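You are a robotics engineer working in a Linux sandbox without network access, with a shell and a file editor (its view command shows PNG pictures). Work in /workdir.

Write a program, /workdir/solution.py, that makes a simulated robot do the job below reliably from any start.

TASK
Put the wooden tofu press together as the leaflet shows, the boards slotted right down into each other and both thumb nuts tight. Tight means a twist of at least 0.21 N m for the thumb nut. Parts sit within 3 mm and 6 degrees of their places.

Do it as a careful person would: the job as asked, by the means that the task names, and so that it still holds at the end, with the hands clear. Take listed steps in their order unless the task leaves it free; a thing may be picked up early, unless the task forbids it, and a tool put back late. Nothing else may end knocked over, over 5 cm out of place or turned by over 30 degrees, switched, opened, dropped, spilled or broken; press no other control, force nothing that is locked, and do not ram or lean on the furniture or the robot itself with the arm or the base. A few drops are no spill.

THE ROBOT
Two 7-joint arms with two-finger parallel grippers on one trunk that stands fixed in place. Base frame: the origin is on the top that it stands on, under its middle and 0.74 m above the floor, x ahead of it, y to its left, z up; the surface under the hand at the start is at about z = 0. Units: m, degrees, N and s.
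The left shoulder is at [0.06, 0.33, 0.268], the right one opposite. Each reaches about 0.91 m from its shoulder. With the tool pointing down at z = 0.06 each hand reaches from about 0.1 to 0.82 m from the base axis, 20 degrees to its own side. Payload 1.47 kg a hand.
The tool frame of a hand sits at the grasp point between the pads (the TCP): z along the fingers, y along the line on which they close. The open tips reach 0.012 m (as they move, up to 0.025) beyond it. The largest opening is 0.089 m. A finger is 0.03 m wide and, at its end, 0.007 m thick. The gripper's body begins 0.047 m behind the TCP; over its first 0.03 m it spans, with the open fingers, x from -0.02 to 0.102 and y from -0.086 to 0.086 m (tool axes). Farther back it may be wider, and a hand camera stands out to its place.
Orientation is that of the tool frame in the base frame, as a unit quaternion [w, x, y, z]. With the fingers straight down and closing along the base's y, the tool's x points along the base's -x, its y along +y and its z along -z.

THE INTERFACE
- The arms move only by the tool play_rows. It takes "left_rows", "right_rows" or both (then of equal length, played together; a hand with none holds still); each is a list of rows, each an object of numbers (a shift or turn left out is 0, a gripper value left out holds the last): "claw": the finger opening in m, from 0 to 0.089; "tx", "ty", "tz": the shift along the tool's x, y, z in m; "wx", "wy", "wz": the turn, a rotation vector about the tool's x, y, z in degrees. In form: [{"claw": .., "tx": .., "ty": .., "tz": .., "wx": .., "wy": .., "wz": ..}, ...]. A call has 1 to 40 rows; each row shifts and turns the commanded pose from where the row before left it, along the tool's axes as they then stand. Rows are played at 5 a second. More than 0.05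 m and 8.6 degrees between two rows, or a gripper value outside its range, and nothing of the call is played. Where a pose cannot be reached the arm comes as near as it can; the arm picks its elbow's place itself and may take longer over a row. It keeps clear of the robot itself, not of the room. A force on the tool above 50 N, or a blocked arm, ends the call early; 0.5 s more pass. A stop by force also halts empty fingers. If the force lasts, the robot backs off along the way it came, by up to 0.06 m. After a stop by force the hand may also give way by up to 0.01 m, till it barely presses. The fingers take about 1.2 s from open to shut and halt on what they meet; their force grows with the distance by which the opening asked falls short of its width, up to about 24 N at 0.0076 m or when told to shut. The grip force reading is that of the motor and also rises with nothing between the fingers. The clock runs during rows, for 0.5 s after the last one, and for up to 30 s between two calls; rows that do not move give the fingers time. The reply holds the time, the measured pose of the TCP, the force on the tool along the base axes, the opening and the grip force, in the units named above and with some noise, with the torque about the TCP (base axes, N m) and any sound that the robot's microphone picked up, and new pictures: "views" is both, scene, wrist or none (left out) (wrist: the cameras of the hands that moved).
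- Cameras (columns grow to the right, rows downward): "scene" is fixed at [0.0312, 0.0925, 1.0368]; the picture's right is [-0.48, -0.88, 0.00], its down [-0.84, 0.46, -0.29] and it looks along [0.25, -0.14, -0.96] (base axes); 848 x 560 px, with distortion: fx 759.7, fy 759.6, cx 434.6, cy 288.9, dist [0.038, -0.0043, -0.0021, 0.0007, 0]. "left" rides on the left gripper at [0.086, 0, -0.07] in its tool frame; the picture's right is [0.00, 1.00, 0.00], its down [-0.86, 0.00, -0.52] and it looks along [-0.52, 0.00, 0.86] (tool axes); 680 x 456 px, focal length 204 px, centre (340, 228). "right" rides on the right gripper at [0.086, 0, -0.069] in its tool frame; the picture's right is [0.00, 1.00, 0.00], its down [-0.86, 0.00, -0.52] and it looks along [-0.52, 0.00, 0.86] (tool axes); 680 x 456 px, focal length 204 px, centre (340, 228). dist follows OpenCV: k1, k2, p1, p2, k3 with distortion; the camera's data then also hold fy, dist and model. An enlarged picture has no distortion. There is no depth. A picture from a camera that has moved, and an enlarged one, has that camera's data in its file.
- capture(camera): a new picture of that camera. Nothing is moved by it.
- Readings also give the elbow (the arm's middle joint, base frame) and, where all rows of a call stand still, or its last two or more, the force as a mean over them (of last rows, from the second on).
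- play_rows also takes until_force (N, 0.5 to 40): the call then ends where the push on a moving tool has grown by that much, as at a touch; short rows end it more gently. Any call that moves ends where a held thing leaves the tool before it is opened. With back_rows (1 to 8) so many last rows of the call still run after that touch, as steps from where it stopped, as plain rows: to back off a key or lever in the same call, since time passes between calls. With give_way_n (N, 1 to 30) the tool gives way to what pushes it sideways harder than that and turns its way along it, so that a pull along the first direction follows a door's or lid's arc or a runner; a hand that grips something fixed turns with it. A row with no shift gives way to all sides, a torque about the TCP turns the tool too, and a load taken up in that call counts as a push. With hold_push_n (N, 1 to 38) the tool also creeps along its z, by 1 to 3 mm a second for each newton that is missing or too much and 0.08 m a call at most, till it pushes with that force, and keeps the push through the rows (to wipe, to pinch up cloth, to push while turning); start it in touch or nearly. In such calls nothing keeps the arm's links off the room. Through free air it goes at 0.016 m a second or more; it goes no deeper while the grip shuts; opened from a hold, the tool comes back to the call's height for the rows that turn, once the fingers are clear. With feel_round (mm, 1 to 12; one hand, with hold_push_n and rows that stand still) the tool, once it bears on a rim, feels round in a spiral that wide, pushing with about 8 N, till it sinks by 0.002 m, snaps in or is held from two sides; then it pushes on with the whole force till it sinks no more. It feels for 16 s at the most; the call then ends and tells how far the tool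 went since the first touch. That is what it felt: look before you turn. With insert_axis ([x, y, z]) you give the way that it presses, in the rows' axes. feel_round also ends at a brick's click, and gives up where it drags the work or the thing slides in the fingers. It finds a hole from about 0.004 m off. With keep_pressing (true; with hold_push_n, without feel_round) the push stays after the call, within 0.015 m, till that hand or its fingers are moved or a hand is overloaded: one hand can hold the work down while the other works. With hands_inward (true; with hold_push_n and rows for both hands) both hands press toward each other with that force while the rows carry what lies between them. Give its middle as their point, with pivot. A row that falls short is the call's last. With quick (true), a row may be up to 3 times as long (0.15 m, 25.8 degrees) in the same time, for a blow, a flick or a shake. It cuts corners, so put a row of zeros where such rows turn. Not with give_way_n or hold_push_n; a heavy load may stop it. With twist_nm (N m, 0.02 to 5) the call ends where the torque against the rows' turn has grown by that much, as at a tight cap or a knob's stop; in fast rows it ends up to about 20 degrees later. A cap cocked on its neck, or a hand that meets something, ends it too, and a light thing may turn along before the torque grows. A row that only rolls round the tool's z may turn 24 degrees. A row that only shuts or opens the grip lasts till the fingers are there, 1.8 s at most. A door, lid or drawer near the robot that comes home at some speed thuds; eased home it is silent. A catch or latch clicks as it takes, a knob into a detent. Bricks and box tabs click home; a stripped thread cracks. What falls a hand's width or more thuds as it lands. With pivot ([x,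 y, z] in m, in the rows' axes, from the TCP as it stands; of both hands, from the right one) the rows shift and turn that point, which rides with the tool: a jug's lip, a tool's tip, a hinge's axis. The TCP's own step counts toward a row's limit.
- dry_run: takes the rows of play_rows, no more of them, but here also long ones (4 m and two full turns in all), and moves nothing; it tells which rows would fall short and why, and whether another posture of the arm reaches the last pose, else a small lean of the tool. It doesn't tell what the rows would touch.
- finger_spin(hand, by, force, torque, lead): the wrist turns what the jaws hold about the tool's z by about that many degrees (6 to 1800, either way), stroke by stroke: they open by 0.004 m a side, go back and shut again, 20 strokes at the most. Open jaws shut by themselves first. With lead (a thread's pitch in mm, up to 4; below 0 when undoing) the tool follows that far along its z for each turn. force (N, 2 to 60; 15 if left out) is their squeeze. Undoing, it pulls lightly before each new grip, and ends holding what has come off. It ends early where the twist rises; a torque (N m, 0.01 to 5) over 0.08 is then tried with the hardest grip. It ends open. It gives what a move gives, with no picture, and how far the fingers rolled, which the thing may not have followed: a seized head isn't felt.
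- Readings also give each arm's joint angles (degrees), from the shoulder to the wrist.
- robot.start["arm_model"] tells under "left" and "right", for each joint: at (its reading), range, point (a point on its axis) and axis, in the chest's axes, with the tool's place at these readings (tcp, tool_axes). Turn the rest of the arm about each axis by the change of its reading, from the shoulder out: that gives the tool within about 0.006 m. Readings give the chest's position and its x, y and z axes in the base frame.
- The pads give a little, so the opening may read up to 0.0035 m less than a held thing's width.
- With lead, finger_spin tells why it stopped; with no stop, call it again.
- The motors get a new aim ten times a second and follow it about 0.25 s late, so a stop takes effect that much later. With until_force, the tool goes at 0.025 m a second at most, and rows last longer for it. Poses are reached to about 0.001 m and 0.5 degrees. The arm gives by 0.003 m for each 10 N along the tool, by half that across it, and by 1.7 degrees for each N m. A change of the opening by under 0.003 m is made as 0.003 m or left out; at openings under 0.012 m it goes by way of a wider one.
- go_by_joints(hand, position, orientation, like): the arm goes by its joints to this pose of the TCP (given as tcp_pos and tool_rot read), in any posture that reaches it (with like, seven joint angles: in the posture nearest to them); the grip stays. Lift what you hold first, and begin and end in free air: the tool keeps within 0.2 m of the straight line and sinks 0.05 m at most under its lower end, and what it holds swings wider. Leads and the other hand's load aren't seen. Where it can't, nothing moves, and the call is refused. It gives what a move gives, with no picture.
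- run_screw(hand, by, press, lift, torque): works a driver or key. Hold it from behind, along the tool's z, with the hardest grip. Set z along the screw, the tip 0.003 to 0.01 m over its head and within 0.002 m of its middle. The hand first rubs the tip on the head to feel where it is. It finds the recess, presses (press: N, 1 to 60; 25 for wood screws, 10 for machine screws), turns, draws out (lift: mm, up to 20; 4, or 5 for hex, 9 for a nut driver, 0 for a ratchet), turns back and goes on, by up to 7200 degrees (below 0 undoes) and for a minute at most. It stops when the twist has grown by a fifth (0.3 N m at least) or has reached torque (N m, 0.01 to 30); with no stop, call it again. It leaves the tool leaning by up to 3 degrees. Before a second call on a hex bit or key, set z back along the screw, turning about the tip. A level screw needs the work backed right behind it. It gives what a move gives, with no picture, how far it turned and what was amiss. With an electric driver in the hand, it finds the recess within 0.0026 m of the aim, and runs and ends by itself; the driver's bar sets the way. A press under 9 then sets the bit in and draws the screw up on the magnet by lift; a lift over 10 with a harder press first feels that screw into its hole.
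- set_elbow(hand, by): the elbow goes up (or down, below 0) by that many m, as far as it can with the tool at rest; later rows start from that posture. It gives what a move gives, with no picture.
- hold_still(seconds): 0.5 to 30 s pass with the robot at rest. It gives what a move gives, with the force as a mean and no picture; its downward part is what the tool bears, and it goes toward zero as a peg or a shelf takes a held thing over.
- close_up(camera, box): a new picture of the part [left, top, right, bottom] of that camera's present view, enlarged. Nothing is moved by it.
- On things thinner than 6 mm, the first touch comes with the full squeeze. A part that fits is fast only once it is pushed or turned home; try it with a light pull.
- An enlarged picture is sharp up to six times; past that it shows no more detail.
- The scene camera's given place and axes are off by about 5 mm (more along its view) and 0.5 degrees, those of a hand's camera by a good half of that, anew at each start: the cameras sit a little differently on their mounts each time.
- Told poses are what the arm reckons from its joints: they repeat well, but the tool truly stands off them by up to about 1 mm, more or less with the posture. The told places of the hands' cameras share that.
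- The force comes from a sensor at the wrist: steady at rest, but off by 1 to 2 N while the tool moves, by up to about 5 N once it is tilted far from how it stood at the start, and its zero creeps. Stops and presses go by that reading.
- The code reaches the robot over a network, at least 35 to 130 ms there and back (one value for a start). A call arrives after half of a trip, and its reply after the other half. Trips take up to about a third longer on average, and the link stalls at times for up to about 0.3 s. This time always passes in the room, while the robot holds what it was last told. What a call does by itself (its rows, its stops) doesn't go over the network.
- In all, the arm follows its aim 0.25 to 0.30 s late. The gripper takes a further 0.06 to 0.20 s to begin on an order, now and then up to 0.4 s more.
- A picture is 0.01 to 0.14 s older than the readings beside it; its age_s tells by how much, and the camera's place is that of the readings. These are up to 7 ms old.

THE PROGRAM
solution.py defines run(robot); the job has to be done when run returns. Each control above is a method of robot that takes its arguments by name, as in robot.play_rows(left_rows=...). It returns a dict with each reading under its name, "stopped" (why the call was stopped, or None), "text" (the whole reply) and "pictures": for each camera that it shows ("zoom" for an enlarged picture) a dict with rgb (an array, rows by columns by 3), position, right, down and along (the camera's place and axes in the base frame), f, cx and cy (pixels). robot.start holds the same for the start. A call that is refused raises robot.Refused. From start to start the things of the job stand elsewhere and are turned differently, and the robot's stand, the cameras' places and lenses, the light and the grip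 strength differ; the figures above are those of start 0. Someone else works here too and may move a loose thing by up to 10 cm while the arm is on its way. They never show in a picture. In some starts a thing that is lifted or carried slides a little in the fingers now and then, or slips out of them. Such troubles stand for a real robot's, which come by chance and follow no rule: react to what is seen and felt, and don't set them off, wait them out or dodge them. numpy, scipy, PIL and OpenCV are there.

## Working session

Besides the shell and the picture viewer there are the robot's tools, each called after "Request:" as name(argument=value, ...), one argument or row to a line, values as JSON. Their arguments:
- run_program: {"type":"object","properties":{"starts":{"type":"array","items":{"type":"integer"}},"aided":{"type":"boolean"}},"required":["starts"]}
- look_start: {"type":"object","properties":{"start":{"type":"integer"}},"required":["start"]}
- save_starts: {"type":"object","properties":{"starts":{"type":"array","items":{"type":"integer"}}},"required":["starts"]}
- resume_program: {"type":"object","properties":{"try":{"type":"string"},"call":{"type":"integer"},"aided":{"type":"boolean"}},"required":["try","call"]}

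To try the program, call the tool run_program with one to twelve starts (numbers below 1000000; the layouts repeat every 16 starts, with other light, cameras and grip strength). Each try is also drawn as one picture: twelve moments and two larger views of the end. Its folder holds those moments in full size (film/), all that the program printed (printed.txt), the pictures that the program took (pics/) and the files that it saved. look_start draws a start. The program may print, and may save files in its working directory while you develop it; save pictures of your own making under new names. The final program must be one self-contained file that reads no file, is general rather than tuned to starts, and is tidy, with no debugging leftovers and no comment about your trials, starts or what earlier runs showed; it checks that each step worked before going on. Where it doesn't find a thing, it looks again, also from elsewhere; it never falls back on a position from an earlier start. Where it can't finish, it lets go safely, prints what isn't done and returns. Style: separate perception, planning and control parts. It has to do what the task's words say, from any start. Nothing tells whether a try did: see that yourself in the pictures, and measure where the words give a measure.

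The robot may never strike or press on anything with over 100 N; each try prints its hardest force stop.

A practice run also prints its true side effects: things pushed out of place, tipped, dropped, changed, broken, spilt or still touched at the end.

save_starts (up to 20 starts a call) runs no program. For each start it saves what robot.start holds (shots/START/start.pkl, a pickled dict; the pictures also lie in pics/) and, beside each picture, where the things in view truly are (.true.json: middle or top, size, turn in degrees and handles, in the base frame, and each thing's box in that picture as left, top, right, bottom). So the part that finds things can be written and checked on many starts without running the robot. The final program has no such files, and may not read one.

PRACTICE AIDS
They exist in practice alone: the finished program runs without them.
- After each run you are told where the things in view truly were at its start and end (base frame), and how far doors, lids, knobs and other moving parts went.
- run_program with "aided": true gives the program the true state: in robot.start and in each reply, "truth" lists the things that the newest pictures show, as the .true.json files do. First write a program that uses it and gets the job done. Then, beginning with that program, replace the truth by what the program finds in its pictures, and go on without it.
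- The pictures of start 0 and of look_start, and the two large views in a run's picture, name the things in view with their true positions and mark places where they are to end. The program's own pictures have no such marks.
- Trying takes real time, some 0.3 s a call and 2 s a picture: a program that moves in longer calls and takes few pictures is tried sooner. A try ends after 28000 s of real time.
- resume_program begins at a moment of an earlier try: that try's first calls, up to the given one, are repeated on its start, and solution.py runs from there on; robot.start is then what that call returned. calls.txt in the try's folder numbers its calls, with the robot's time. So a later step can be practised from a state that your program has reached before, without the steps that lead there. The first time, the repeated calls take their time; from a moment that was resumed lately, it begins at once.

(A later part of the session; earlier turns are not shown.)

```bash
cd /workdir; cat src/40_arm.py src/42_room.py src/44_plan.py src/50_hand.py
```

```text
# =============================================================================
# Planning
# =============================================================================


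class Arm:
    """The kinematics of one arm. Postures come in batches, one to a row."""

    TURN_WEIGHT = 0.3    # metres that count as much as a radian
    ELBOW_SEEDS = [(0, -0.3), *itertools.product((-1.7, -1.2, -0.7, -0.3, 0.3, 0.7, 1.2, 1.7), (-0.7, 0.4))]

    def __init__(self, model, chest):
        self.low, self.high = np.radians(model["range"]).T
        self.points = apply(chest, model["point"])
        self.axes = unit(model["axis"]) @ chest[:3, :3].T
        self.tool = chest @ pose(model["tcp"], squared_up(np.transpose(model["tool_axes"])))
        self.tool, self.points, self.axes, _ = (part[0] for part in self.forward(-np.radians([model["at"]])))
        self.shoulder = self.points[0]
        self.side = np.sign(self.shoulder[1])
        self.ball_centres = self.shoulder + LINK_BALLS[:, :3] * (1, -self.side, 1)

    def forward(self, postures):
        """The tool's poses, the joints' points and axes, and how each link has moved from the zero posture."""
        count = len(postures)
        turns = Rotation.from_rotvec((postures[..., None] * self.axes).reshape(-1, 3))
        turns = turns.as_matrix().reshape(count, 7, 3, 3)
        links = np.tile(np.eye(4), (count, 8, 1, 1))
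        points, axes = np.empty((2, count, 7, 3))
        for joint, (point, axis) in enumerate(zip(self.points, self.axes)):
            before, after = links[:, joint], links[:, joint + 1]
            points[:, joint] = before[:, :3, :3] @ point + before[:, :3, 3]
            axes[:, joint] = before[:, :3, :3] @ axis
            after[:, :3, :3] = before[:, :3, :3] @ turns[:, joint]
            after[:, :3, 3] = points[:, joint] - after[:, :3, :3] @ point
        return links[:, 7] @ self.tool, points, axes, links

    def toward(self, postures, goal, damping):
        """The smallest joint moves that take the tool to the goal, and how far off it is now."""
        tools, points, axes, _ = self.forward(postures)
        slopes = np.concatenate([np.cross(axes, tools[:, None, :3, 3] - points), axes * self.TURN_WEIGHT], 2)
        turns = Rotation.from_matrix(goal[:3, :3] @ tools[:, :3, :3].mT).as_rotvec()
        errors = np.c_[goal[:3, 3] - tools[:, :3, 3], self.TURN_WEIGHT * turns]
        moves = (slopes @ np.linalg.solve(slopes.mT @ slopes + damping * np.eye(6), errors[..., None]))[..., 0]
        return moves / np.maximum(1, np.abs(moves).max(1, keepdims=True) / 0.4), np.linalg.norm(errors, axis=1)

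    def solve(self, goal):
        """A variety of postures that put the tool at the goal."""
        way = goal[:3, 3] - 0.2 * goal[:3, 2] - self.shoulder
        bearing = np.arctan2(way[1], way[0]) * self.axes[0, 2]
        postures = np.array([(wrapped(bearing + swing), pitch, -swing, 2.0, 0.0, 1.2, roll)
                             for swing, pitch in self.ELBOW_SEEDS for roll in (-2.2, 0, 2.2)])
        for _ in range(30):
            moves, errors = self.toward(postures, goal, 3e-4)
            postures = np.clip(postures + moves, self.low + 0.1, self.high - 0.1)
        postures = postures[errors < MM]
        return postures[np.unique(np.rint(postures / 0.25), axis=0, return_index=True)[1]]

    def follow(self, postures, goals):
        """The postures that the arm takes as its tool is led through the goals, and which keep up."""
        track, keeps_up = [], np.ones(len(postures), bool)
        for goal in goals:
            for _ in range(4):
                moves, errors = self.toward(postures, goal, 1e-5)
                postures = postures + moves
            keeps_up &= errors < MM
            track.append(postures)
        return np.stack(track, 1), keeps_up

    def slack(self, postures):
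        """How far the joint nearest to its end is from it."""
        return np.minimum(postures - self.low, self.high - postures).min(-1)

    def balls(self, postures):
        """The link balls (x, y, z, radius) in each posture, and the tool's poses."""
        tools, _, _, links = self.forward(postures)
        frames = links[:, BALL_LINKS]
        centres = (frames[..., :3, :3] @ self.ball_centres[..., None])[..., 0] + frames[..., :3, 3]
        return np.concatenate([centres, np.broadcast_to(LINK_BALLS[:, 3:], (*centres.shape[:2], 1))], 2), tools

    def all_balls(self, posture):
        """Balls round the whole arm and its hand."""
        balls, tools = self.balls(posture[None])
        return np.r_[balls[0], np.c_[apply(tools[0], HAND_BALLS[:, :3]), HAND_BALLS[:, 3]]]

    def apart(self, first, second):
        """How far any part of the arm is from itself in two postures."""
        return np.linalg.norm(self.all_balls(first) - self.all_balls(second), axis=1).max()
FAR = 0.05    # gaps are not told apart beyond this


class Room:
    """Convex solids in the base frame, to be kept clear of."""

    def __init__(self, things):
        self.solids = []
        for shape, place in things:
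            for planes, corners in zip(shape.planes, shape.corners):
                normals, corners = planes[:, :3] @ place[:3, :3].T, apply(place, corners)
                self.solids.append((normals, planes[:, 3] + normals @ place[:3, 3], corners.min(0), corners.max(0)))

    def gaps(self, points, radii=0.0, far=FAR):
        """The gap between each ball and the nearest solid."""
        centres = points.reshape(-1, 3)
        reach = far + np.max(radii)
        gaps = np.full(len(centres), reach)
        least, most = centres.min(0) - reach, centres.max(0) + reach
        for normals, offsets, low, high in self.solids:
            if (low < most).all() and (high > least).all():
                near = ((centres > low - reach) & (centres < high + reach)).all(1)
                gaps[near] = np.minimum(gaps[near], (centres[near] @ normals.T - offsets).max(1))
        return np.minimum(gaps.reshape(points.shape[:-1]) - radii, far)


def ball_gaps(first, second):
    """For each of a batch of sets of balls, the least gap to the balls of a second set."""
    a, b = first[..., :3], second[..., :3]
    squares = (a ** 2).sum(-1)[..., None] + (b ** 2).sum(-1)[..., None, :] - 2 * a @ b.mT
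    return (np.sqrt(np.maximum(squares, 0)) - first[..., 3:] - second[..., None, :, 3]).min((-1, -2))


def hand_points(opening, spacing):
    return gripper_shape(round(opening, 3), True).skin(spacing)


def placed_all(frames, points):
    """The points as they lie in each of the frames."""
    frames = np.asarray(frames)
    return points @ frames[:, :3, :3].mT + frames[:, None, :3, 3]


def shortfall(have, wanted):
    """A cost that rises from zero to one as a margin shrinks to nothing."""
    return np.clip(1 - have / wanted, 0, None) ** 2
FINGER_SLACK = 14 * MM     # how much wider than the part the fingers come and go
CARRY_LEVEL = 0.18         # the height of a part's foot between its places
PICK_LIFT = 15 * MM        # a part first goes straight up by this much
PICK_HOVER = 60 * MM       # and from there back along the tool, to where the hand has its last look
PLACE_HOVER = 22 * MM      # how far above its first touch a part is lined up
PARKED = np.radians([80, -5, -80, 45, 0, 130, 0])    # upright, with the shoulder's bulge turned to the back


@dataclass
class Reach:
    """A way for the tool from free air to a goal, and the posture in which to begin it."""
    cost: float
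    posture: np.ndarray
    way: list


@dataclass
class Transfer:
    """How one arm takes a part and sets it down; source and target are the part's poses."""
    cost: float
    arm: Arm
    held: np.ndarray
    source: np.ndarray
    target: np.ndarray
    pick: Reach
    place: Reach


def grasps(kind, upright):
    """Ways to hold a part, as (cost, the part's pose in the tool's frame), the plainest first."""
    leans = [0.0] if upright else np.arange(-kind.lean, kind.lean + 1e-6, 5 * DEG if kind.turns == 2 else 10 * DEG)
    shifts = np.arange(kind.span[0], kind.span[1] + 1e-6, 5 * MM)
    options = []
    for lean, shift in itertools.product(leans, np.union1d(-shifts, shifts)):
        tool = DOWN @ pose(turn=(0, lean, 0))
        downhill = -np.sign(tool[2, 0])
        pinch = apply(tool, (downhill * min(abs(lean) / (30 * DEG), 1) * 8 * MM, 0, tip_reach(kind.width)))
        lowest = apply(tool, (downhill * FINGER_HALF_WIDTH, 0, tip_reach(kind.width)))
        tool[:3, 3] = shift - pinch[0], 0, kind.tip_level - lowest[2]
        options.append((abs(lean) / (50 * DEG) + abs(shift) / 0.06, inverse(tool)))
    return sorted(options, key=lambda option: option[0])


def pick_way(source, held):
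    grip = source @ inverse(held)
    lifted = raised(grip, PICK_LIFT)
    hover = lifted @ pose((0, 0, -PICK_HOVER))
    return [raised(hover, max(CARRY_LEVEL - (hover @ held)[2, 3], 0.02)), hover, lifted, grip]


def place_way(target, held, entry):
    seated = target @ inverse(held)
    hover = raised(seated, entry + PLACE_HOVER)
    return [raised(hover, max(CARRY_LEVEL - (hover @ held)[2, 3], 0.02)), hover, seated]


def filled_in(way, step):
    """The poses of a way that only shifts, with more between them."""
    poses = [way[0]]
    for start, end in zip(way, way[1:]):
        shares = np.linspace(0, 1, int(distance(start, end) / step) + 2)[1:]
        poses += [shifted(start, share * (end[:3, 3] - start[:3, 3])) for share in shares]
    return poses


class Planner:
    """Finds grasps, postures and routes that keep clear of the world and of the robot itself."""

    def __init__(self, arms, world):
        self.arms, self.world = arms, world

    def other(self, arm):
        return next(other for other in self.arms if other is not arm)

    @staticmethod
    def strain(arm, postures):
        """The cost of postures that are twisted, near a joint's end, or straight at the wrist."""
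        twist = np.clip(np.abs(postures[..., [2, 4, 6]]) - (0.3, 0.5, 1.6), 0, None) @ (0.3, 0.15, 0.08)
        return twist + shortfall(arm.slack(postures), 20 * DEG) + shortfall(np.abs(postures[..., 5]), 20 * DEG)

    def gaps(self, arm, postures, other_posture, room, points):
        """For each posture, the least gap of the links to anything and of the hand to the arms."""
        balls, tools = arm.balls(postures)
        moving = balls[:, BALL_LINKS >= 2]
        hand = placed_all(tools, points)
        hand = np.concatenate([hand, np.zeros_like(hand[..., :1])], 2)
        other = self.other(arm).all_balls(other_posture)
        return np.min([room.gaps(moving[..., :3], moving[..., 3]).min(1), (moving[..., 2] - moving[..., 3]).min(1),
                       ball_gaps(moving, other), ball_gaps(balls[:, BALL_LINKS >= 5], balls[:, BALL_LINKS <= 2]),
                       ball_gaps(hand, other), ball_gaps(hand, balls[:, BALL_LINKS <= 3])], 0)

    def reach(self, arm, way, room, opening):
        """The best posture from which the arm can lead its tool along the way, if there is one."""
        postures = arm.solve(way[-1])
        if not len(postures):
            return None
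        track, keeps_up = arm.follow(postures, filled_in(way[::-1], 0.05))
        gaps = self.gaps(arm, track.reshape(-1, 7), PARKED, room, hand_points(opening, 0.025))
        gaps = gaps.reshape(track.shape[:2]).min(1)
        costs = self.strain(arm, track).max(1) + 1.5 * shortfall(gaps, 0.04)
        costs[~keeps_up | (gaps < 6 * MM) | (arm.slack(track).min(1) < 4 * DEG)] = np.inf
        best = costs.argmin()
        return Reach(costs[best], track[best, -1], way) if np.isfinite(costs[best]) else None

    @staticmethod
    def crowding(way, kind, held, room):
        """The cost of a way for the hand and its part; infinite where either would touch something."""
        opening = kind.width + FINGER_SLACK
        points = hand_points(opening, 5 * MM)
        points = points[points[:, 2] > -0.135]
        near_tips = points[:, 2] > tip_reach(opening) - 0.025
        gaps = room.gaps(apply(way[-1], points), far=0.012)
        if gaps.min() < 1.5 * MM:
            return np.inf
        aloft = room.gaps(placed_all(filled_in(way[:-1], 0.03), hand_points(opening, 8 * MM)), far=0.012).min()
        part = room.gaps(placed_all([tool @ held for tool in filled_in(way[:-1], 0.015)], kind.shape.skin(8 * MM)))
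        least = min((gaps + 7 * MM * near_tips).min(), aloft)
        return np.inf if min(aloft, part.min()) < 1.5 * MM else 3 * shortfall(least, 0.011)

    def best_reach(self, arm, options, room, opening):
        """The cheapest of the (crowding, part's pose, way) options for one arm, with its pose."""
        best = None, None
        for crowding, place, way in sorted(options, key=lambda option: option[0]):
            if not np.isfinite(crowding) or (best[0] and best[0].cost < crowding + 0.05):
                break
            reach = self.reach(arm, way, room, opening)
            if reach:
                reach.cost += crowding
                if not best[0] or reach.cost < best[0].cost:
                    best = reach, place
        return best

    def transfer(self, thing, target, entry, upright=False):
        """The best way to take the thing to the target, if there is one."""
        kind, room, best = thing.kind, Room(self.world.solids(thing)), None
        for cost, held in grasps(kind, upright):
            if best and cost > best.cost - 0.25:
                break
            places = [(place, place_way(place, held, entry)) for place in ways_round(target, kind.turns)]
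            places = [(self.crowding(way, kind, held, room), place, way) for place, way in places]
            floor = cost + min(option[0] for option in places)
            if floor >= (best.cost - 0.1 if best else np.inf):
                continue
            picks = [(place, pick_way(place, held)) for place in ways_round(thing.pose, kind.turns)]
            picks = [(self.crowding(way, kind, held, room), place, way) for place, way in picks]
            for arm in self.arms:
                if floor + min(option[0] for option in picks) >= (best.cost - 0.1 if best else np.inf):
                    break
                pick, source = self.best_reach(arm, picks, room, kind.width + FINGER_SLACK)
                place, seat = self.best_reach(arm, places if pick else [], room, kind.width + FINGER_SLACK)
                if place:
                    across = max(0.0, -arm.side * source[1, 3]) + max(0.0, -arm.side * seat[1, 3])
                    total = cost + pick.cost + place.cost + across
                    if not best or total < best.cost:
                        best = Transfer(total, arm, held, source, seat, pick, place)
        return best

    def route(self, arm, start, goal, other_posture, points):
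        """Postures to pass through on a free way between two postures, if there is one.

        The points cover the hand and its load, in the tool's frame.
        """
        room = Room(self.world.solids())

        def gaps(postures):
            hand = placed_all(arm.forward(postures)[0], points)
            return np.min([self.gaps(arm, postures, other_posture, room, points), room.gaps(hand).min(1),
                           hand[..., 2].min(1) - 0.1], 0)

        nodes = [start, goal, *self.detours(arm, start, goal)]
        ends = gaps(np.array([start, goal]))

        @functools.cache
        def free(i, j):
            span = np.abs(nodes[j] - nodes[i]).max()
            shares = np.linspace(0, 1, int(span / (4 * DEG)) + 2)
            wanted = np.full(len(shares), 0.02)
            for node, way in ((i, shares * span), (j, (1 - shares) * span)):
                if node < 2:
                    wanted = np.minimum(wanted, ends[node] - 3 * MM + 0.015 * way)
            return (gaps(nodes[i] + np.outer(shares, nodes[j] - nodes[i])) > wanted).all()

        stops = range(2, len(nodes))
        routes = [(0, *between, 1) for count in (0, 1, 2) for between in itertools.permutations(stops, count)]
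        lengths = np.linalg.norm((np.array(nodes)[:, None] - nodes) * (1, 1, 1, 1, 0.5, 0.5, 0.2), axis=2) + 0.2
        for route in sorted(routes, key=lambda route: lengths[route[:-1], route[1:]].sum()):
            if all(free(*sorted(leg)) for leg in zip(route, route[1:])):
                return [nodes[i] for i in route[1:]]
        return None

    def detours(self, arm, start, goal):
        """Postures that may help to get round something: higher up, further out, and parked."""
        detours = [np.r_[PARKED[:6], posture[6]] for posture in (start, goal)]
        for posture in (start, goal, (start + goal) / 2):
            tool = arm.forward(posture[None])[0][0]
            inward = unit((0.3, 0.1 * arm.side, tool[2, 3]) - tool[:3, 3])
            for shift in (0.08 * Z_AXIS, 0.18 * Z_AXIS, 0.08 * (inward + Z_AXIS), 0.16 * inward + 0.08 * Z_AXIS):
                track, keeps_up = arm.follow(posture[None], filled_in([tool, shifted(tool, shift)], 0.06))
                if keeps_up[0] and arm.slack(track[0, -1]) > 4 * DEG:
                    detours.append(track[0, -1])
        return detours
# =============================================================================
# Control
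# =============================================================================


class Setback(Exception):
    """Something did not work out; the text says what."""


class Hand:
    """One arm with its gripper and its camera."""

    SWING = 60 * DEG       # the most that a joint turns in one move by joints
    SHARPEST = 6.0         # the most useful enlargement

    def __init__(self, robot, name):
        self.robot, self.name = robot, name
        chest = pose(robot.start["chest position"], squared_up(np.transpose(robot.start["chest axes"])))
        self.arm = Arm(robot.start["arm_model"][name], chest)
        self.read(robot.start)
        picture = robot.start["pictures"][name]
        self.mount = self.told_mount = inverse(self.tool) @ told_frame(picture)
        self.wide = View(picture, self.camera)

    def read(self, reply):
        w, *xyz = reply[f"{self.name}_tool_rot"]
        self.tool = pose(reply[f"{self.name}_tcp_pos"], Rotation.from_quat([*xyz, w]).as_matrix())
        self.posture = np.radians(reply[f"{self.name}_joint angles"])
        self.opening = reply[f"{self.name}_gripper_width"]
        self.force = np.array(reply[f"{self.name}_force"])
        self.stopped = reply.get("stopped")
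        return reply

    @property
    def camera(self):
        return self.tool @ self.mount

    @property
    def blocker(self):
        return gripper_shape(round(self.opening, 3)), self.tool

    def play(self, rows, **options):
        return self.read(self.robot.play_rows(**{f"{self.name}_rows": rows}, **options))

    @staticmethod
    def rows_between(start, end, step):
        way = offset(start, end)
        count = int(max(np.linalg.norm(way[:3]) / step, np.linalg.norm(way[3:]) / (4 * DEG))) + 1
        shares = [np.r_[way[:3] @ pose(turn=way[3:] * k / count)[:3, :3], way[3:] / DEG] / count for k in range(count)]
        return [dict(zip(("tx", "ty", "tz", "wx", "wy", "wz"), share.tolist())) for share in shares]

    def play_all(self, rows, **options):
        """Play the rows and a still one; tells whether nothing stopped them."""
        rows = rows + [{}]
        for first in range(0, len(rows), 40):
            self.play(rows[first:first + 40], **options)
            if self.stopped:
                return False
        return True

    def move(self, *goals, step=0.02, **options):
        """Go straight from goal to goal, by that step a row."""
        legs = zip((self.tool, *goals), goals)
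        return self.play_all([row for leg in legs for row in self.rows_between(*leg, step)], **options)

    def ease_to(self, goal, **options):
        """Come down on the goal from just above, so that the arm's play lies along the vertical."""
        above = raised(goal, 4 * MM)
        rows = self.rows_between(self.tool, above, 0.012) + [{}] + self.rows_between(above, goal, 2.1 * MM)
        return self.play_all(rows, **options)

    def set_opening(self, opening):
        self.play([{"claw": float(opening)}])

    def swing(self, postures):
        """Go by the joints through the postures; tells whether the arm kept to them."""
        for goal in postures:
            pieces = int(np.abs(goal - self.posture).max() / self.SWING) + 1
            for posture in np.linspace(self.posture, goal, pieces + 1)[1:]:
                tool = self.arm.forward(posture[None])[0][0]
                *xyz, w = Rotation.from_matrix(tool[:3, :3]).as_quat().tolist()
                self.read(self.robot.go_by_joints(hand=self.name, position=tool[:3, 3].tolist(), orientation=[w, *xyz],
                                                  like=np.degrees(posture).tolist()))
                if self.stopped or self.arm.apart(posture, self.posture) > 0.035:
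                    return False
        return True

    def viewed(self, picture):
        """The picture as a view; its axes also tell the tool's turn more finely than the readings do."""
        self.tool = pose(self.tool[:3, 3], (told_frame(picture) @ inverse(self.told_mount))[:3, :3])
        return View(picture, self.camera)

    def glance(self):
        """The camera's whole view."""
        return self.viewed(self.robot.capture(camera=self.name)["pictures"][self.name])

    def look_at(self, points, margin=8 * MM):
        """An enlarged view of the points and of that much round them."""
        local = apply(inverse(self.camera), points)
        depth = np.maximum(local[:, 2:], 0.03)
        size = self.wide.size
        low, high = (np.clip(bound(self.wide.centre + self.wide.focal * (local[:, :2] + sign * margin) / depth, 0),
                             0, size) for bound, sign in ((np.min, -1), (np.max, 1)))
        half = size / 2 * max(((high - low) / size).max(), 1 / self.SHARPEST)
        middle = np.clip((low + high) / 2, half, size - half)
        box = np.r_[middle - half, middle + half].round(1).tolist()
        return self.viewed(self.robot.close_up(camera=self.name, box=box)["pictures"]["zoom"])

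    def calibrate(self):
        """Find how the camera really sits, from how it sees the open fingers."""
        shape = open_fingers_shape()
        view = self.look_at(apply(self.tool, shape.samples[:, :3]), 12 * MM)
        fit = fit_edges([view], shape, self.tool, [3 * MM, 3 * MM, 5 * MM] + 3 * [0.6 * DEG], view.frame)
        self.mount = inverse(fit.pose) @ view.frame
        return fit
```

```bash
cd /workdir; cat dev/L.py dev/W.py dev/build.py dev/plan_test.py dev/x1.py; ls shots/0 shots/0/pics runs; cat mont.py
```

```text
import glob,sys,pickle,json,os,time
sys.path.insert(0,'/workdir')
from mont import mont
for _f in sorted(glob.glob('/workdir/src/*.py')): exec(compile(open(_f).read(),_f,'exec'))
np.set_printoptions(precision=3,suppress=True,linewidth=200)
def draw(view,items,blockers=(),scale=1):
    im=cv2.resize(np.clip(view.rgb[...,::-1],0,255).astype(np.uint8),None,fx=scale,fy=scale,interpolation=cv2.INTER_CUBIC)
    for shape,place,*b in items:
        pts,pix,nrm=seen_edges(view,shape,place,b[0] if b else blockers)
        if not len(pts): continue
        way,c=nearest_edges(view,pix,nrm,1.5)
        for p,w,k in zip(pix,way,c):
            col=(0,255,0) if abs(w)<1.3 and k>EDGE_CONTRAST else (0,0,255)
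            cv2.circle(im,tuple(np.round(((p+.5)*scale-.5)*16).astype(int)),int(16*1.0),col,-1,cv2.LINE_AA,4)
    return im
def mmdeg(v): return np.r_[v[:3]/MM,v[3:]/DEG]
def truth(i):
    d={}
    for c in ['scene','left','right']:
        for t in json.load(open(f'/workdir/shots/{i%16}/pics/000_{c}.true.json'))['things']: d[(t['name'],tuple(t['centre']))]=t
    return list(d.values())
def tpose(t): return flat(t['centre'][0],t['centre'][1],t['yaw']*DEG,t['foot_top_z'][0])
def shape_fit(make,p0,obs,sig,iters=6,width=(4,3,2,1.5,1.5,1.5)):
    """dev: fit shape parameters together with a free pose per (view,pose)."""
    p=np.array(p0,float); poses=[o[1].copy() for o in obs]; n=len(p)
    for w in width:
        sh=make(p); H=np.eye(n)/(3*MM)**2; g=-(p-p0)/(3*MM)**2; keep=[]
        shs=[make(p+1e-6*e) for e in np.eye(n)]
        for k,o in enumerate(obs):
            v=o[0]; T=poses[k]; bl=o[2] if len(o)>2 else ()
            pts,pix,nrm=seen_edges(v,sh,T,bl)
            if len(pts)<10: keep.append(None); continue
            eye=apply(inverse(T),v.eye); allp=apply(T,sh.edges_from(eye)[0])
            from scipy.spatial import cKDTree
            idx=cKDTree(allp).query(pts)[1]
            Js=[]
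            for s2 in shs:
                q=s2.edges_from(eye)[0]
                q=apply(T,q); q=q[idx] if len(q)==len(allp) else q[cKDTree(q).query(pts)[1]]
                Js.append(np.clip(((v.project(q)-pix)*nrm).sum(1)/1e-6,-3e4,3e4))
            Js=np.array(Js).T; Jp=edge_slopes(v,pts,nrm,T)
            way,c=nearest_edges(v,pix,nrm,w); W=np.clip(c/EDGE_CONTRAST-.5,0,2)/2/(1+(way/(.6*w))**2)**2
            d0=offset(o[1],T); Pm=np.diag(1/np.array(sig)**2)
            A=Jp.T@(W[:,None]*Jp)+Pm; B=Jp.T@(W[:,None]*Js); b=Jp.T@(W*way)-Pm@d0; Ai=np.linalg.inv(A)
            H+=Js.T@(W[:,None]*Js)-B.T@Ai@B; g+=Js.T@(W*way)-B.T@Ai@b; keep.append((Ai,B,b))
        dp=np.linalg.solve(H,g); p+=dp
        for k,kk in enumerate(keep):
            if kk: d=kk[0]@(kk[2]-kk[1]@dp); poses[k]=poses[k]@pose(d[:3],d[3:])
    return p,np.sqrt(np.diag(np.linalg.inv(H))),poses

def oldview(p,C=np.eye(4)): return View(p,told_frame(p)@C)
# dev: a World from the truth
def world_from(things):
    w=World(); seen=set()
    kinds={'drain plate':PLATE,'long side board':LONG_BOARD,'short end board':SHORT_BOARD,'wooden plunger':PLUNGER,'press bar':BAR,'rubber buffer':BUFFER,'thumb nut':NUT}
    for t in things:
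        key=(t['name'],tuple(t['centre']))
        if key in seen: continue
        seen.add(key); T=flat(t['centre'][0],t['centre'][1],t['yaw']*DEG,t['foot_top_z'][0])
        if t['name']=='tofu press base': w.base=Thing(BASE,T)
        elif t['name'] in kinds: w.loose.append(Thing(kinds[t['name']],T))
        elif t['name']=='leaflet': w.standing.append(Thing(LEAFLET,T))
        elif 'board rack' not in t['name']:
            s=np.array(t['size']); w.clutter.block(-s/2*(1,1,0),s*(.5,.5,1),T)
    for k,r in((LONG_BOARD,LONG_RACK),(SHORT_BOARD,SHORT_RACK)):
        b=[t.pose for t in w.loose if t.kind is k]
        if b: w.standing.append(Thing(r,pose(np.mean([p[:3,3] for p in b],0)*(1,1,0),b[0][:3,:3])))
    return w
import glob,sys
# usage: build.py [dev files appended...]
src='\n\n\n'.join(open(f).read().strip('\n') for f in sorted(glob.glob('/workdir/src/*.py')))+'\n'
for f in sys.argv[1:]: src+='\n\n'+open(f).read()
open('/workdir/solution.py','w').write(src); compile(src,'solution.py','exec'); print(len(src.splitlines()),'lines')
exec(open('dev/L.py').read()); exec(open('dev/W.py').read())
for i in map(int,sys.argv[1:]):
    s=pickle.load(open(f'shots/{i}/start.pkl','rb')); w=world_from(truth(i)); chest=pose(s['chest position'])
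    arms=[Arm(s['arm_model'][h],chest) for h in('left','right')]; P=Planner(arms,w); out=[]; T0=time.time()
    for st in STEPS:
        c=[t for t in w.loose if t.kind is st.kind]
        if not c: out.append(st.kind.name[:5]+' unseen'); w.built.append(Thing(st.kind,st.seat)); continue
        t0=time.time(); tr=P.transfer(c[0],w.base.pose@st.seat,st.entry,st.kind is NUT)
        w.loose.remove(c[0])
        if tr:
            pts=np.r_[hand_points(st.kind.width,.018),apply(tr.held,st.kind.shape.skin(.012))]; o=PARKED
            r1=P.route(tr.arm,PARKED,tr.pick.posture,o,hand_points(st.kind.width+.014,.018)); r2=P.route(tr.arm,tr.pick.posture,tr.place.posture,o,pts)
            g=inverse(tr.held)
            out.append('%s %s c%.1f l%.0f s%.0f r%s%s %.0fs'%(st.kind.name[:5],'L' if tr.arm.side>0 else 'R',tr.cost,np.degrees(np.arcsin(g[2,0])),apply(g,(0,0,.02))[0]*1e3,len(r1) if r1 else 'X',len(r2) if r2 else 'X',time.time()-t0))
        else: out.append('%s NONE %s %.0fs'%(st.kind.name[:5],c[0].pose[:2,3],time.time()-t0))
        w.built.append(Thing(st.kind,st.seat))
    print(i,' | '.join(out),flush=True)
import json,pickle,time
np.set_printoptions(precision=2,suppress=True,linewidth=200)
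exec(open('/workdir/dev/W.py').read())
def mmdeg(v): return np.r_[v[:3]/MM,v[3:]/DEG]
def truth(i):
    d={}
    for c in ['scene','left','right']:
        for t in json.load(open(f'/workdir/shots/{i%16}/pics/000_{c}.true.json'))['things']: d[(t['name'],tuple(t['centre']))]=t
    return list(d.values())
def draw(view,items):
    im=np.clip(view.rgb[...,::-1],0,255).astype(np.uint8).copy()
    for shape,place,b in items:
        pts,pix,nrm=seen_edges(view,shape,place,b)
        if not len(pts): continue
        way,c=nearest_edges(view,pix,nrm,1.5)
        for p,w,k in zip(pix,way,c):
            cv2.circle(im,tuple(np.round(p*16).astype(int)),16,(0,255,0) if abs(w)<1.3 and k>EDGE_CONTRAST else (0,0,255),-1,cv2.LINE_AA,4)
    return im
NS=[0]
def dump(tag,views,items):
    for v in views:
        cv2.imwrite('d%03d_%s.png'%(NS[0],tag),draw(v,items)); NS[0]+=1
def run(robot):
    import os
    n=int(os.getcwd().split('start')[-1].split('_')[0])
    world=world_from(truth(n)); hands=[Hand(robot,h) for h in('left','right')]
    P=Planner([h.arm for h in hands],world)
    for h in hands:
        f=h.calibrate(); print('cal',h.name,f.support,mmdeg(offset(h.told_mount,h.mount)))
    def other(h): return hands[1-hands.index(h)]
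    def travel(h,goal,pts):
        for k in range(3):
            r=P.route(h.arm,h.posture,goal,other(h).posture,pts)
            ok=h.swing(r)
            if ok: break
            print('SWING',h.stopped,np.degrees(h.posture),np.degrees(goal))
    def park(h):
        if np.abs(h.posture-PARKED)[:6].max()>.1: travel(h,np.r_[PARKED[:6],h.posture[6]],hand_points(h.opening,.018))
    for k,st in enumerate(STEPS[:int(open('/workdir/dev/n.txt').read())]):
        kind=st.kind
        opts=[(P.transfer(t,world.base.pose@st.seat,st.entry,kind is NUT),t) for t in world.loose if t.kind is kind]
        tr,thing=min([o for o in opts if o[0]],key=lambda o:o[0].cost)
        h=next(h for h in hands if h.arm is tr.arm); park(other(h))
        print('==',k,kind.name,h.name,'cost %.1f'%tr.cost)
        h.set_opening(kind.width+FINGER_SLACK)
        travel(h,tr.pick.posture,hand_points(h.opening,.018))
        source=tr.source; held=tr.held
        h.move(tr.pick.way[1])
        views=[h.look_at(apply(source,kind.corners),12*MM)]
        bl=[h.blocker]+world.seen_solids(thing)
        f=fit_edges(views,kind.shape,source,[3*MM,3*MM,1*MM,0,0,2*DEG if kind.turns==2 else 20*DEG*(kind is NUT)],None,bl)
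        print('source %.2f'%f.support,f.count,mmdeg(offset(source,f.pose)),mmdeg(f.spread)); dump('src%d'%k,views,[(kind.shape,f.pose,bl)])
        source=f.pose
        way=pick_way(source,held)
        h.move(way[1]); h.move(way[2],step=.01,until_force=5); ok=h.move(way[3],step=.004,until_force=4)
        print('at grip',ok,mmdeg(offset(way[3],h.tool)),h.force)
        h.set_opening(0); r=h.play([{},{}]); print('gripped',h.opening,r[h.name+'_gripper_force'],h.force,mmdeg(offset(way[3],h.tool)))
        held=inverse(h.tool)@source; world.loose.remove(thing)
        h.move(way[2],step=.005); h.move(way[1],way[0]); print('lifted',h.opening,h.stopped)
        travel(h,tr.place.posture,np.r_[hand_points(h.opening,.018),apply(held,kind.shape.skin(.012))])
        seat=inverse(world.base.pose)@tr.target
        h.move(tr.place.way[1])
        gates={PLATE:[9],LONG_BOARD:[22,10],SHORT_BOARD:[50,25],PLUNGER:[38],BAR:[40],BUFFER:[26],NUT:[10]}[kind]
        for gi,gate in enumerate(gates):
          for it in range(4):
            views=[h.look_at(apply(world.base.pose,BASE.corners)),h.look_at(np.r_[apply(h.tool@held,kind.corners),apply(raised(world.base.pose@seat,st.entry),kind.corners*(1,1,0))])]
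            pf=fit_edges(views,kind.shape,h.tool@held,[2*MM,.5*MM,1.5*MM,.3*DEG,1.5*DEG,.3*DEG],h.tool,[h.blocker]+world.seen_solids())
            bl=[h.blocker,(kind.shape,pf.pose)]+world.built_solids()
            bf=fit_edges(views,BASE.shape,world.base.pose,[2*MM,2*MM,1*MM,.1*DEG,.1*DEG,.7*DEG],None,bl)
            print(' held %.2f'%pf.support,pf.count,mmdeg(offset(inverse(held),inverse(pf.pose)@h.tool)),'base %.2f'%bf.support,bf.count,mmdeg(offset(world.base.pose,bf.pose)))
            if it==0: dump('place%d'%k,views,[(kind.shape,pf.pose,[h.blocker]+world.seen_solids()),(BASE.shape,bf.pose,bl)])
            held=inverse(h.tool)@pf.pose; world.base.pose=flat(*bf.pose[:2,3],yaw_of(bf.pose),bf.pose[2,3])
            if kind.turns>2: seat=flat(*seat[:2,3],yaw_of(inverse(bf.pose)@pf.pose),seat[2,3])
            goal=raised(bf.pose@seat@inverse(held),gate*MM+4*MM)
            err=offset(goal@held,h.tool@held); print(' err',mmdeg(err))
            if np.linalg.norm(err[:2])<.2*MM and np.abs(err[3:]).max()<.25*DEG and abs(err[2])<2*MM: break
            h.ease_to(goal)
          end=raised(goal,-gate*MM-4*MM)
          left=(h.tool@held)[2,3]-(end@held)[2,3]
          if gi+1<len(gates): ok=h.move(raised(h.tool,-left+gates[gi+1]*MM+4*MM),step=.002,until_force=4)
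          else: ok=h.move(raised(h.tool,-left-2*MM),step=.0015,until_force=4)
          print('down',ok,(h.stopped or '')[:20],mmdeg(offset(end@held,h.tool@held)),h.force,h.opening)
        if kind is NUT: return
        h.set_opening(kind.width+FINGER_SLACK)
        world.built.append(Thing(kind,seat))
        h.move(raised(h.tool,st.entry+22*MM),step=.01,until_force=5)
        views=[h.look_at(apply(world.base.pose,BASE.corners)),h.look_at(apply(world.base.pose@seat,kind.corners))]
        bl=[h.blocker]+world.built_solids()
        bf=fit_edges(views,BASE.shape,world.base.pose,[2*MM,2*MM,1*MM,.1*DEG,.1*DEG,.7*DEG],None,bl)
        bl2=[h.blocker]+world.seen_solids(world.built[-1])
        pf=fit_edges(views,kind.shape,bf.pose@seat,[1*MM,1*MM,2*MM,1*DEG,1*DEG,1*DEG],None,bl2)
        print('after: base',mmdeg(offset(world.base.pose,bf.pose)),'part %.2f'%pf.support,mmdeg(offset(bf.pose@seat,pf.pose)))
        dump('after%d'%k,views,[(kind.shape,pf.pose,bl2),(BASE.shape,bf.pose,bl)])
        h.move(tr.place.way[0])
runs:
002_start2
003_start2
004_start0
005_start0
006_start0
006_start12
006_start14
006_start3
006_start5
006_start7
007_start0
008_start0
009_start0
010_start9
011_start9
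012_start9
013_start0
014_start0
015_start0
016_start0
017_start0
018_start0
019_start0

shots/0:
pics
start.pkl

shots/0/pics:
000_left.json
000_left.png
000_left.true.json
000_right.json
000_right.png
000_right.true.json
000_scene.json
000_scene.png
000_scene.true.json
import sys, cv2, numpy as np
def mont(files, out, cols=2, w=None):
    ims=[cv2.imread(f) if isinstance(f,str) else f for f in files]
    if w: ims=[cv2.resize(i,(w,int(i.shape[0]*w/i.shape[1])),interpolation=cv2.INTER_AREA) for i in ims]
    H=max(i.shape[0] for i in ims); W=max(i.shape[1] for i in ims)
    rows=(len(ims)+cols-1)//cols
    o=np.zeros((H*rows,W*cols,3),np.uint8)
    for k,i in enumerate(ims):
        o[k//cols*H:k//cols*H+i.shape[0],k%cols*W:k%cols*W+i.shape[1]]=i
    cv2.imwrite(out,o)
if __name__=='__main__':
    mont(sys.argv[4:],sys.argv[1],int(sys.argv[2]),int(sys.argv[3]) or None)
```

```bash
cd /workdir; ls runs/006_start0 runs/006_start0/pics | head -40; cat dev/collect6.py | head -120; cat dev/rect.py; cat shots/0/pics/000_left.true.json | head -c 1800
```

```text
runs/006_start0:
calls.txt
film
film.png
log.txt
pics
printed.txt
shots.pkl
solution.py
truth.pkl

runs/006_start0/pics:
000_left.json
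000_left.png
000_right.json
000_right.png
000_scene.json
000_scene.png
006_zoom.json
006_zoom.png
008_zoom.json
008_zoom.png
010_zoom.json
010_zoom.png
011_zoom.json
011_zoom.png
014_zoom.json
014_zoom.png
015_zoom.json
015_zoom.png
017_zoom.json
017_zoom.png
019_zoom.json
019_zoom.png
020_zoom.json
020_zoom.png
023_zoom.json
023_zoom.png
025_zoom.json
025_zoom.png
import numpy as np, cv2, pickle, time
from scipy.spatial.transform import Rotation as Rot
def T_of(p, R):
    T=np.eye(4); T[:3,:3]=R; T[:3,3]=p; return T
def down(p, yaw=0, tilt=0):
    """yaw 0: tool x along -x. tilt>0 raises the camera side."""
    R=Rot.from_euler('z',yaw,degrees=True).as_matrix()@np.diag([-1.,1,-1])@Rot.from_euler('y',tilt,degrees=True).as_matrix()
    return T_of(p,R)
def pose(r,h):
    w,x,y,z=r[h+'_tool_rot']
    return T_of(r[h+'_tcp_pos'],Rot.from_quat([x,y,z,w]).as_matrix())
def rows_to(A,B,step=0.04,turn=8,claw=None):
    rv=Rot.from_matrix(A[:3,:3].T@B[:3,:3]).as_rotvec(); d=B[:3,3]-A[:3,3]
    n=int(max(1,np.ceil(np.linalg.norm(d)/step),np.ceil(np.degrees(np.linalg.norm(rv))/turn)))
    out=[];R=A[:3,:3]
    for i in range(n):
        t=R.T@d/n; w=np.degrees(rv/n)
        row=dict(tx=t[0],ty=t[1],tz=t[2],wx=w[0],wy=w[1],wz=w[2])
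        row={k:float(v) for k,v in row.items()}
        if claw is not None: row['claw']=claw
        out.append(row); R=R@Rot.from_rotvec(rv/n).as_matrix()
    return out
class X:
    def __init__(s,robot):
        s.robot=robot; s.r=dict(robot.start); s.shots=[]
    def upd(s,r):
        s.r.update({k:v for k,v in r.items() if k!='pictures'}); return r
    def go(s,h,B,claw=None,step=0.04,**kw):
        rows=rows_to(pose(s.r,h),B,claw=claw,step=step)
        while rows:
            t=time.time()
            r=s.upd(s.robot.play_rows(**{h+'_rows':rows[:40]},**kw)); rows=rows[40:]
        P=pose(r,h)
        if r['stopped']: print(h,'go',np.round(B[:3,3],4),'err mm',np.round((P[:3,3]-B[:3,3])*1e3,1),'deg',np.round(np.degrees(Rot.from_matrix(B[:3,:3].T@P[:3,:3]).as_rotvec()),2),r['stopped'],r[h+'_joint angles'],'t',r['time_s'],'real %.1f'%(time.time()-t))
        return r
    def shot(s,h,name,box=None):
        t=time.time()
        r=s.robot.capture(camera=h) if box is None else s.robot.close_up(camera=h,box=[float(b) for b in box])
        p=r['pictures'][h if box is None else 'zoom']
        s.shots.append(dict(p,name=name,hand=h,state={k:v for k,v in s.r.items() if k not in('pictures','text','arm_model')}))

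        return p
    def zoom(s,h,name,pt,z):
        T=pose(s.r,h); c=T[:3,3]+T[:3,:3]@[0.086,0,-0.0695]
        Rc=T[:3,:3]@np.array([[0,1,0],[-0.8569,0,-0.5155],[-0.5155,0,0.8569]]).T
        q=Rc.T@(np.array(pt)-c); u=340+204*q[0]/q[2]; v=228+204*q[1]/q[2]
        u=np.clip(u,340/z,680-340/z); v=np.clip(v,228/z,456-228/z)
        return s.shot(h,name,[u-340/z,v-228/z,u+340/z,v+228/z])
    def save(s): pickle.dump(s.shots,open('shots.pkl','wb'))

def _rot(axis, ang):
    K=np.array([[0,-axis[2],axis[1]],[axis[2],0,-axis[0]],[-axis[1],axis[0],0]])
    return np.eye(3)+np.sin(ang)[:,None,None]*K+(1-np.cos(ang))[:,None,None]*(K@K)
class Chain:
    def __init__(s,m):
        s.at=np.radians(m['at']); s.lim=np.radians(m['range'])
        s.p=np.array(m['point'])+[0,0,.268]; s.a=np.array(m['axis']); s.a/=np.linalg.norm(s.a,axis=1)[:,None]
        s.tcp=np.array(m['tcp'])+[0,0,.268]; s.R=Rot.from_matrix(np.array(m['tool_axes']).T).as_matrix()
    def fk(s,q):
        R=np.tile(np.eye(3),(len(q),1,1)); t=np.zeros((len(q),3)); P=[];A=[]
        for i in range(7):
            P.append(R@s.p[i]+t); A.append(R@s.a[i])
            R=R@_rot(s.a[i],q[:,i]-s.at[i]); t=P[-1]-R@s.p[i]
        return R@s.R,R@s.tcp+t,np.stack(P,1),np.stack(A,1)
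    def ik(s,T):
        az=np.arctan2(*(T[:3,3]-s.p[0])[1::-1])*s.a[0][2]
        q=np.array([[az+d,-.3,-d,2.1,e,1.2,w] for d in(-.8,0,.8) for w in(-2.4,-.8,.8,2.4) for e in (0,-1.5,1.5)])
        for it in range(80):
            R,t,P,A=s.fk(q); J=np.concatenate([np.cross(A,t[:,None]-P),A*.3],2).transpose(0,2,1)
            e=np.c_[T[:3,3]-t,.3*Rot.from_matrix(T[:3,:3]@R.transpose(0,2,1)).as_rotvec()]
            g=-q*np.array([0,0,.1,0,.1,0,0])*(it<60)
            d=(J.transpose(0,2,1)@np.linalg.solve(J@J.transpose(0,2,1)+1e-4*np.eye(6),(e-(J@g[...,None])[...,0])[...,None]))[...,0]+g
            q=np.clip(q+d/np.maximum(1,np.abs(d).max(1)/.3)[:,None],s.lim[:,0]+.1,s.lim[:,1]-.1)
        ok=np.linalg.norm(e,axis=1)<1e-3
        if not ok.any(): return None
        c=np.where(ok,np.abs(q[:,2])+np.abs(q[:,4])*.5+.1*np.abs(q[:,6]),99)
        return np.degrees(q[np.argmin(c)])
def _jump(s,h,B):
    q=Chain(s.robot.start['arm_model'][h]).ik(B) if not hasattr(s,'model') else Chain(s.model[h]).ik(B)
    x,y,z,w=Rot.from_matrix(B[:3,:3]).as_quat(); t=time.time(); q0=s.r[h+'_joint angles']; t0=s.r['time_s']
    try:
        r=s.upd(s.robot.go_by_joints(hand=h,position=[float(v) for v in B[:3,3]],orientation=[float(v) for v in(w,x,y,z)],**({} if q is None else dict(like=[float(v) for v in q]))))
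    except s.robot.Refused as e:
        print('REFUSED',h,np.round(B[:3,3],3),q,e); return None
    P=pose(r,h)
    if r['stopped']: print(h,'jump',np.round(B[:3,3],3),'err',np.round((P[:3,3]-B[:3,3])*1e3,1),np.round(np.degrees(Rot.from_matrix(B[:3,:3].T@P[:3,:3]).as_rotvec()),2),r['stopped'],'dq',None if q is None else np.round(np.abs(q-r[h+'_joint angles']).max(),1),'moved',np.round(np.abs(np.array(q0)-r[h+'_joint angles']).max()),'dt %.1f'%(r['time_s']-t0),'real %.1f'%(time.time()-t))
    return r
X.jump=_jump
def _claw(s,h,w): return s.upd(s.robot.play_rows(**{h+'_rows':[dict(claw=w)]}))
X.claw=_claw
def _szoom(s,name,pt,z):
    p=s.robot.start['pictures']['scene']
    q=(np.asarray(pt)-p['position'])@np.array([p['right'],p['down'],p['along']]).T
    u,v=p['cx']+p['f']*q[0]/q[2],p['cy']+p['f']*q[1]/q[2]
    u=np.clip(u,424/z,848-424/z); v=np.clip(v,280/z,560-280/z)
    return s.shot('scene',name,[u-424/z,v-280/z,u+424/z,v+280/z])
X.szoom=_szoom
def run(robot):
    x=X(robot)
    tr={t['name']:t for t in robot.start['truth']}
    B=np.array(tr['tofu press base']['centre']); B[2]=0.04
    park={'left':down([0.30,0.47,0.38],20),'right':down([0.33,-0.36,0.38],-15)}
    for h in park:
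        P=pose(x.r,h).copy(); P[2,3]=0.36; x.go(h,P)
    for h,s in (('left',-1),('right',1)):
        x.jump('left',park['left']) if h=='right' else x.jump('right',park['right'])
        for k,(dx,dy,z,yaw,tilt) in enumerate([(0.03,0,0.22,0,0),(0.03,0,0.22,-50*s,0),(0.03,0,0.22,-100*s,0),(0.03,0,0.22,-140*s,0),(0.03,0,0.22,-180*s,0),(0.0,-0.08*s,0.3,-90*s,0),(0.0,0,0.2,-10*s,25),(0.03,0.06*s,0.3,-10*s,10)]):
            if x.jump(h,down([B[0]+dx,B[1]+dy,z],yaw,tilt)) is None: continue
            x.zoom(h,'base',B,1.7 if z<0.25 else 2.4)
            if k in(2,3,5): x.shot(h,'fing',[170,190,510,418])
        x.jump(h,park[h])
    x.save()
    pickle.dump(robot.start['truth'],open('truth.pkl','wb'))
    import os,sys; sys.stdout.flush(); open('log.txt','w')
import sys; sys.path.insert(0,'dev'); sys.path.insert(0,'.')
from lib0 import *
from mont import mont
def proj(p,P):
    q=(np.asarray(P)-p['position'])@np.array([p['right'],p['down'],p['along']]).T
    return np.stack([p['cx']+p['f']*q[...,0]/q[...,2],p['cy']+p['f']*q[...,1]/q[...,2]],-1)
def rect(p,o,ex,ey,hw,hh,res=0.00025,grid=0.01):
    o,ex,ey=map(np.array,(o,ex,ey))
    a=np.arange(-hw,hw,res); b=np.arange(hh,-hh,-res)
    P=o+a[None,:,None]*ex+b[:,None,None]*ey
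    uv=proj(p,P).astype(np.float32)
    im=cv2.remap(p['rgb'][...,::-1].copy(),uv[...,0],uv[...,1],cv2.INTER_CUBIC)
    ov=im.copy()
    for k in range(-30,31):
        x=int(round((k*grid+hw)/res)); y=int(round((hh-k*grid)/res))
        c=(0,255,255) if k%5==0 else (255,255,0)
        cv2.line(ov,(x,0),(x,9999),c,1); cv2.line(ov,(0,y),(9999,y),c,1)
    return cv2.addWeighted(im,0.75,ov,0.25,0)
def ax(yaw): a=np.radians(yaw); return np.array([np.cos(a),np.sin(a),0]),np.array([-np.sin(a),np.cos(a),0])
if __name__=='__main__':
    S=pickle.load(open('runs/003_start2/shots.pkl','rb')) if 0 else None
    import json
    def L(n):
        p=json.load(open(f'runs/003_start2/pics/{n}_zoom.json')); p={k:np.array(v) for k,v in p.items()}; p['rgb']=cv2.imread(f'runs/003_start2/pics/{n}_zoom.png')[...,::-1]; return p
    S={s['name']:s for s in pickle.load(open('runs/004_start0/shots.pkl','rb'))}
    a=rect(S['b0z'],[0.266,0.01,0.018],*ax(79),0.12,0.065,0.0002)
    b=rect(S['plate'],[0.169,0.215,0.012],*ax(-87),0.06,0.04,0.0002)
    c=rect(S['bar'],[0.451,-0.002,0.014],*ax(95),0.12,0.02,0.0002)
    d=rect(S['buffer'],[0.342,0.241,0.016],*ax(0),0.02,0.02,0.0001,0.005)
    b=np.hstack([b,d,np.zeros((400,200,3),np.uint8)])
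    cv2.imwrite('pics/a.png',np.vstack([a,b[:,:a.shape[1]],c]))
{"time_s": 0.0, "things": [{"name": "tofu press base", "centre": [0.266, 0.01, 0.067], "size": [0.22, 0.116, 0.134], "yaw": 79.0, "tilt": 0, "foot_top_z": [0.0, 0.134], "box": [0, 0, 258, 131]}, {"name": "drain plate", "centre": [0.169, 0.215, 0.006], "size": [0.097, 0.057, 0.012], "yaw": -87.0, "tilt": 0, "foot_top_z": [0.0, 0.012]}, {"name": "long side board", "centre": [0.403, -0.149, 0.04], "size": [0.144, 0.008, 0.06], "yaw": 176.0, "tilt": 0, "foot_top_z": [0.01, 0.07], "box": [26, 121, 126, 227]}, {"name": "short end board", "centre": [0.352, -0.304, 0.035], "size": [0.104, 0.008, 0.05], "yaw": -156.0, "tilt": 0, "foot_top_z": [0.01, 0.06], "box": [0, 155, 19, 174]}, {"name": "long side board", "centre": [0.4, -0.191, 0.04], "size": [0.144, 0.008, 0.06], "yaw": 176.0, "tilt": 0, "foot_top_z": [0.01, 0.07], "box": [0, 119, 102, 225]}, {"name": "short end board", "centre": [0.369, -0.342, 0.035], "size": [0.104, 0.008, 0.05], "yaw": -156.0, "tilt": 0, "foot_top_z": [0.01, 0.06]}, {"name": "wooden plunger", "centre": [0.423, 0.221, 0.029], "size": [0.097, 0.057, 0.058], "yaw": -93.0, "tilt": 0, "foot_top_z": [0.0, 0.058], "box": [304, 162, 364, 199]}, {"name": "press bar", "centre": [0.451, -0.002, 0.007], "size": [0.208, 0.028, 0.014], "yaw": 95.0, "tilt": 0, "foot_top_z": [0.0, 0.014], "box": [145, 182, 269, 210]}, {"name": "rubber buffer", "centre": [0.342, 0.241, 0.008], "size": [0.022, 0.022, 0.016], "yaw": 53.0, "tilt": 0, "foot_top_z": [0.0, 0.016], "box": [339, 119, 354, 136]}, {"name": "rubber buffer", "centre": [0.212, 0.302, 0.008], "size": [0.022, 0.022, 0.016], "yaw": 35.0, "tilt": 0, "foot_top_z": [0.0, 0.016], "box": [389, 0, 411, 20]}, {"name": "thumb nut", "centre": [0.212, -0.161, 0.009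], "size": [0.032, 0.032, 0.018], "yaw": 72.0, "tilt": 0, "foot
```

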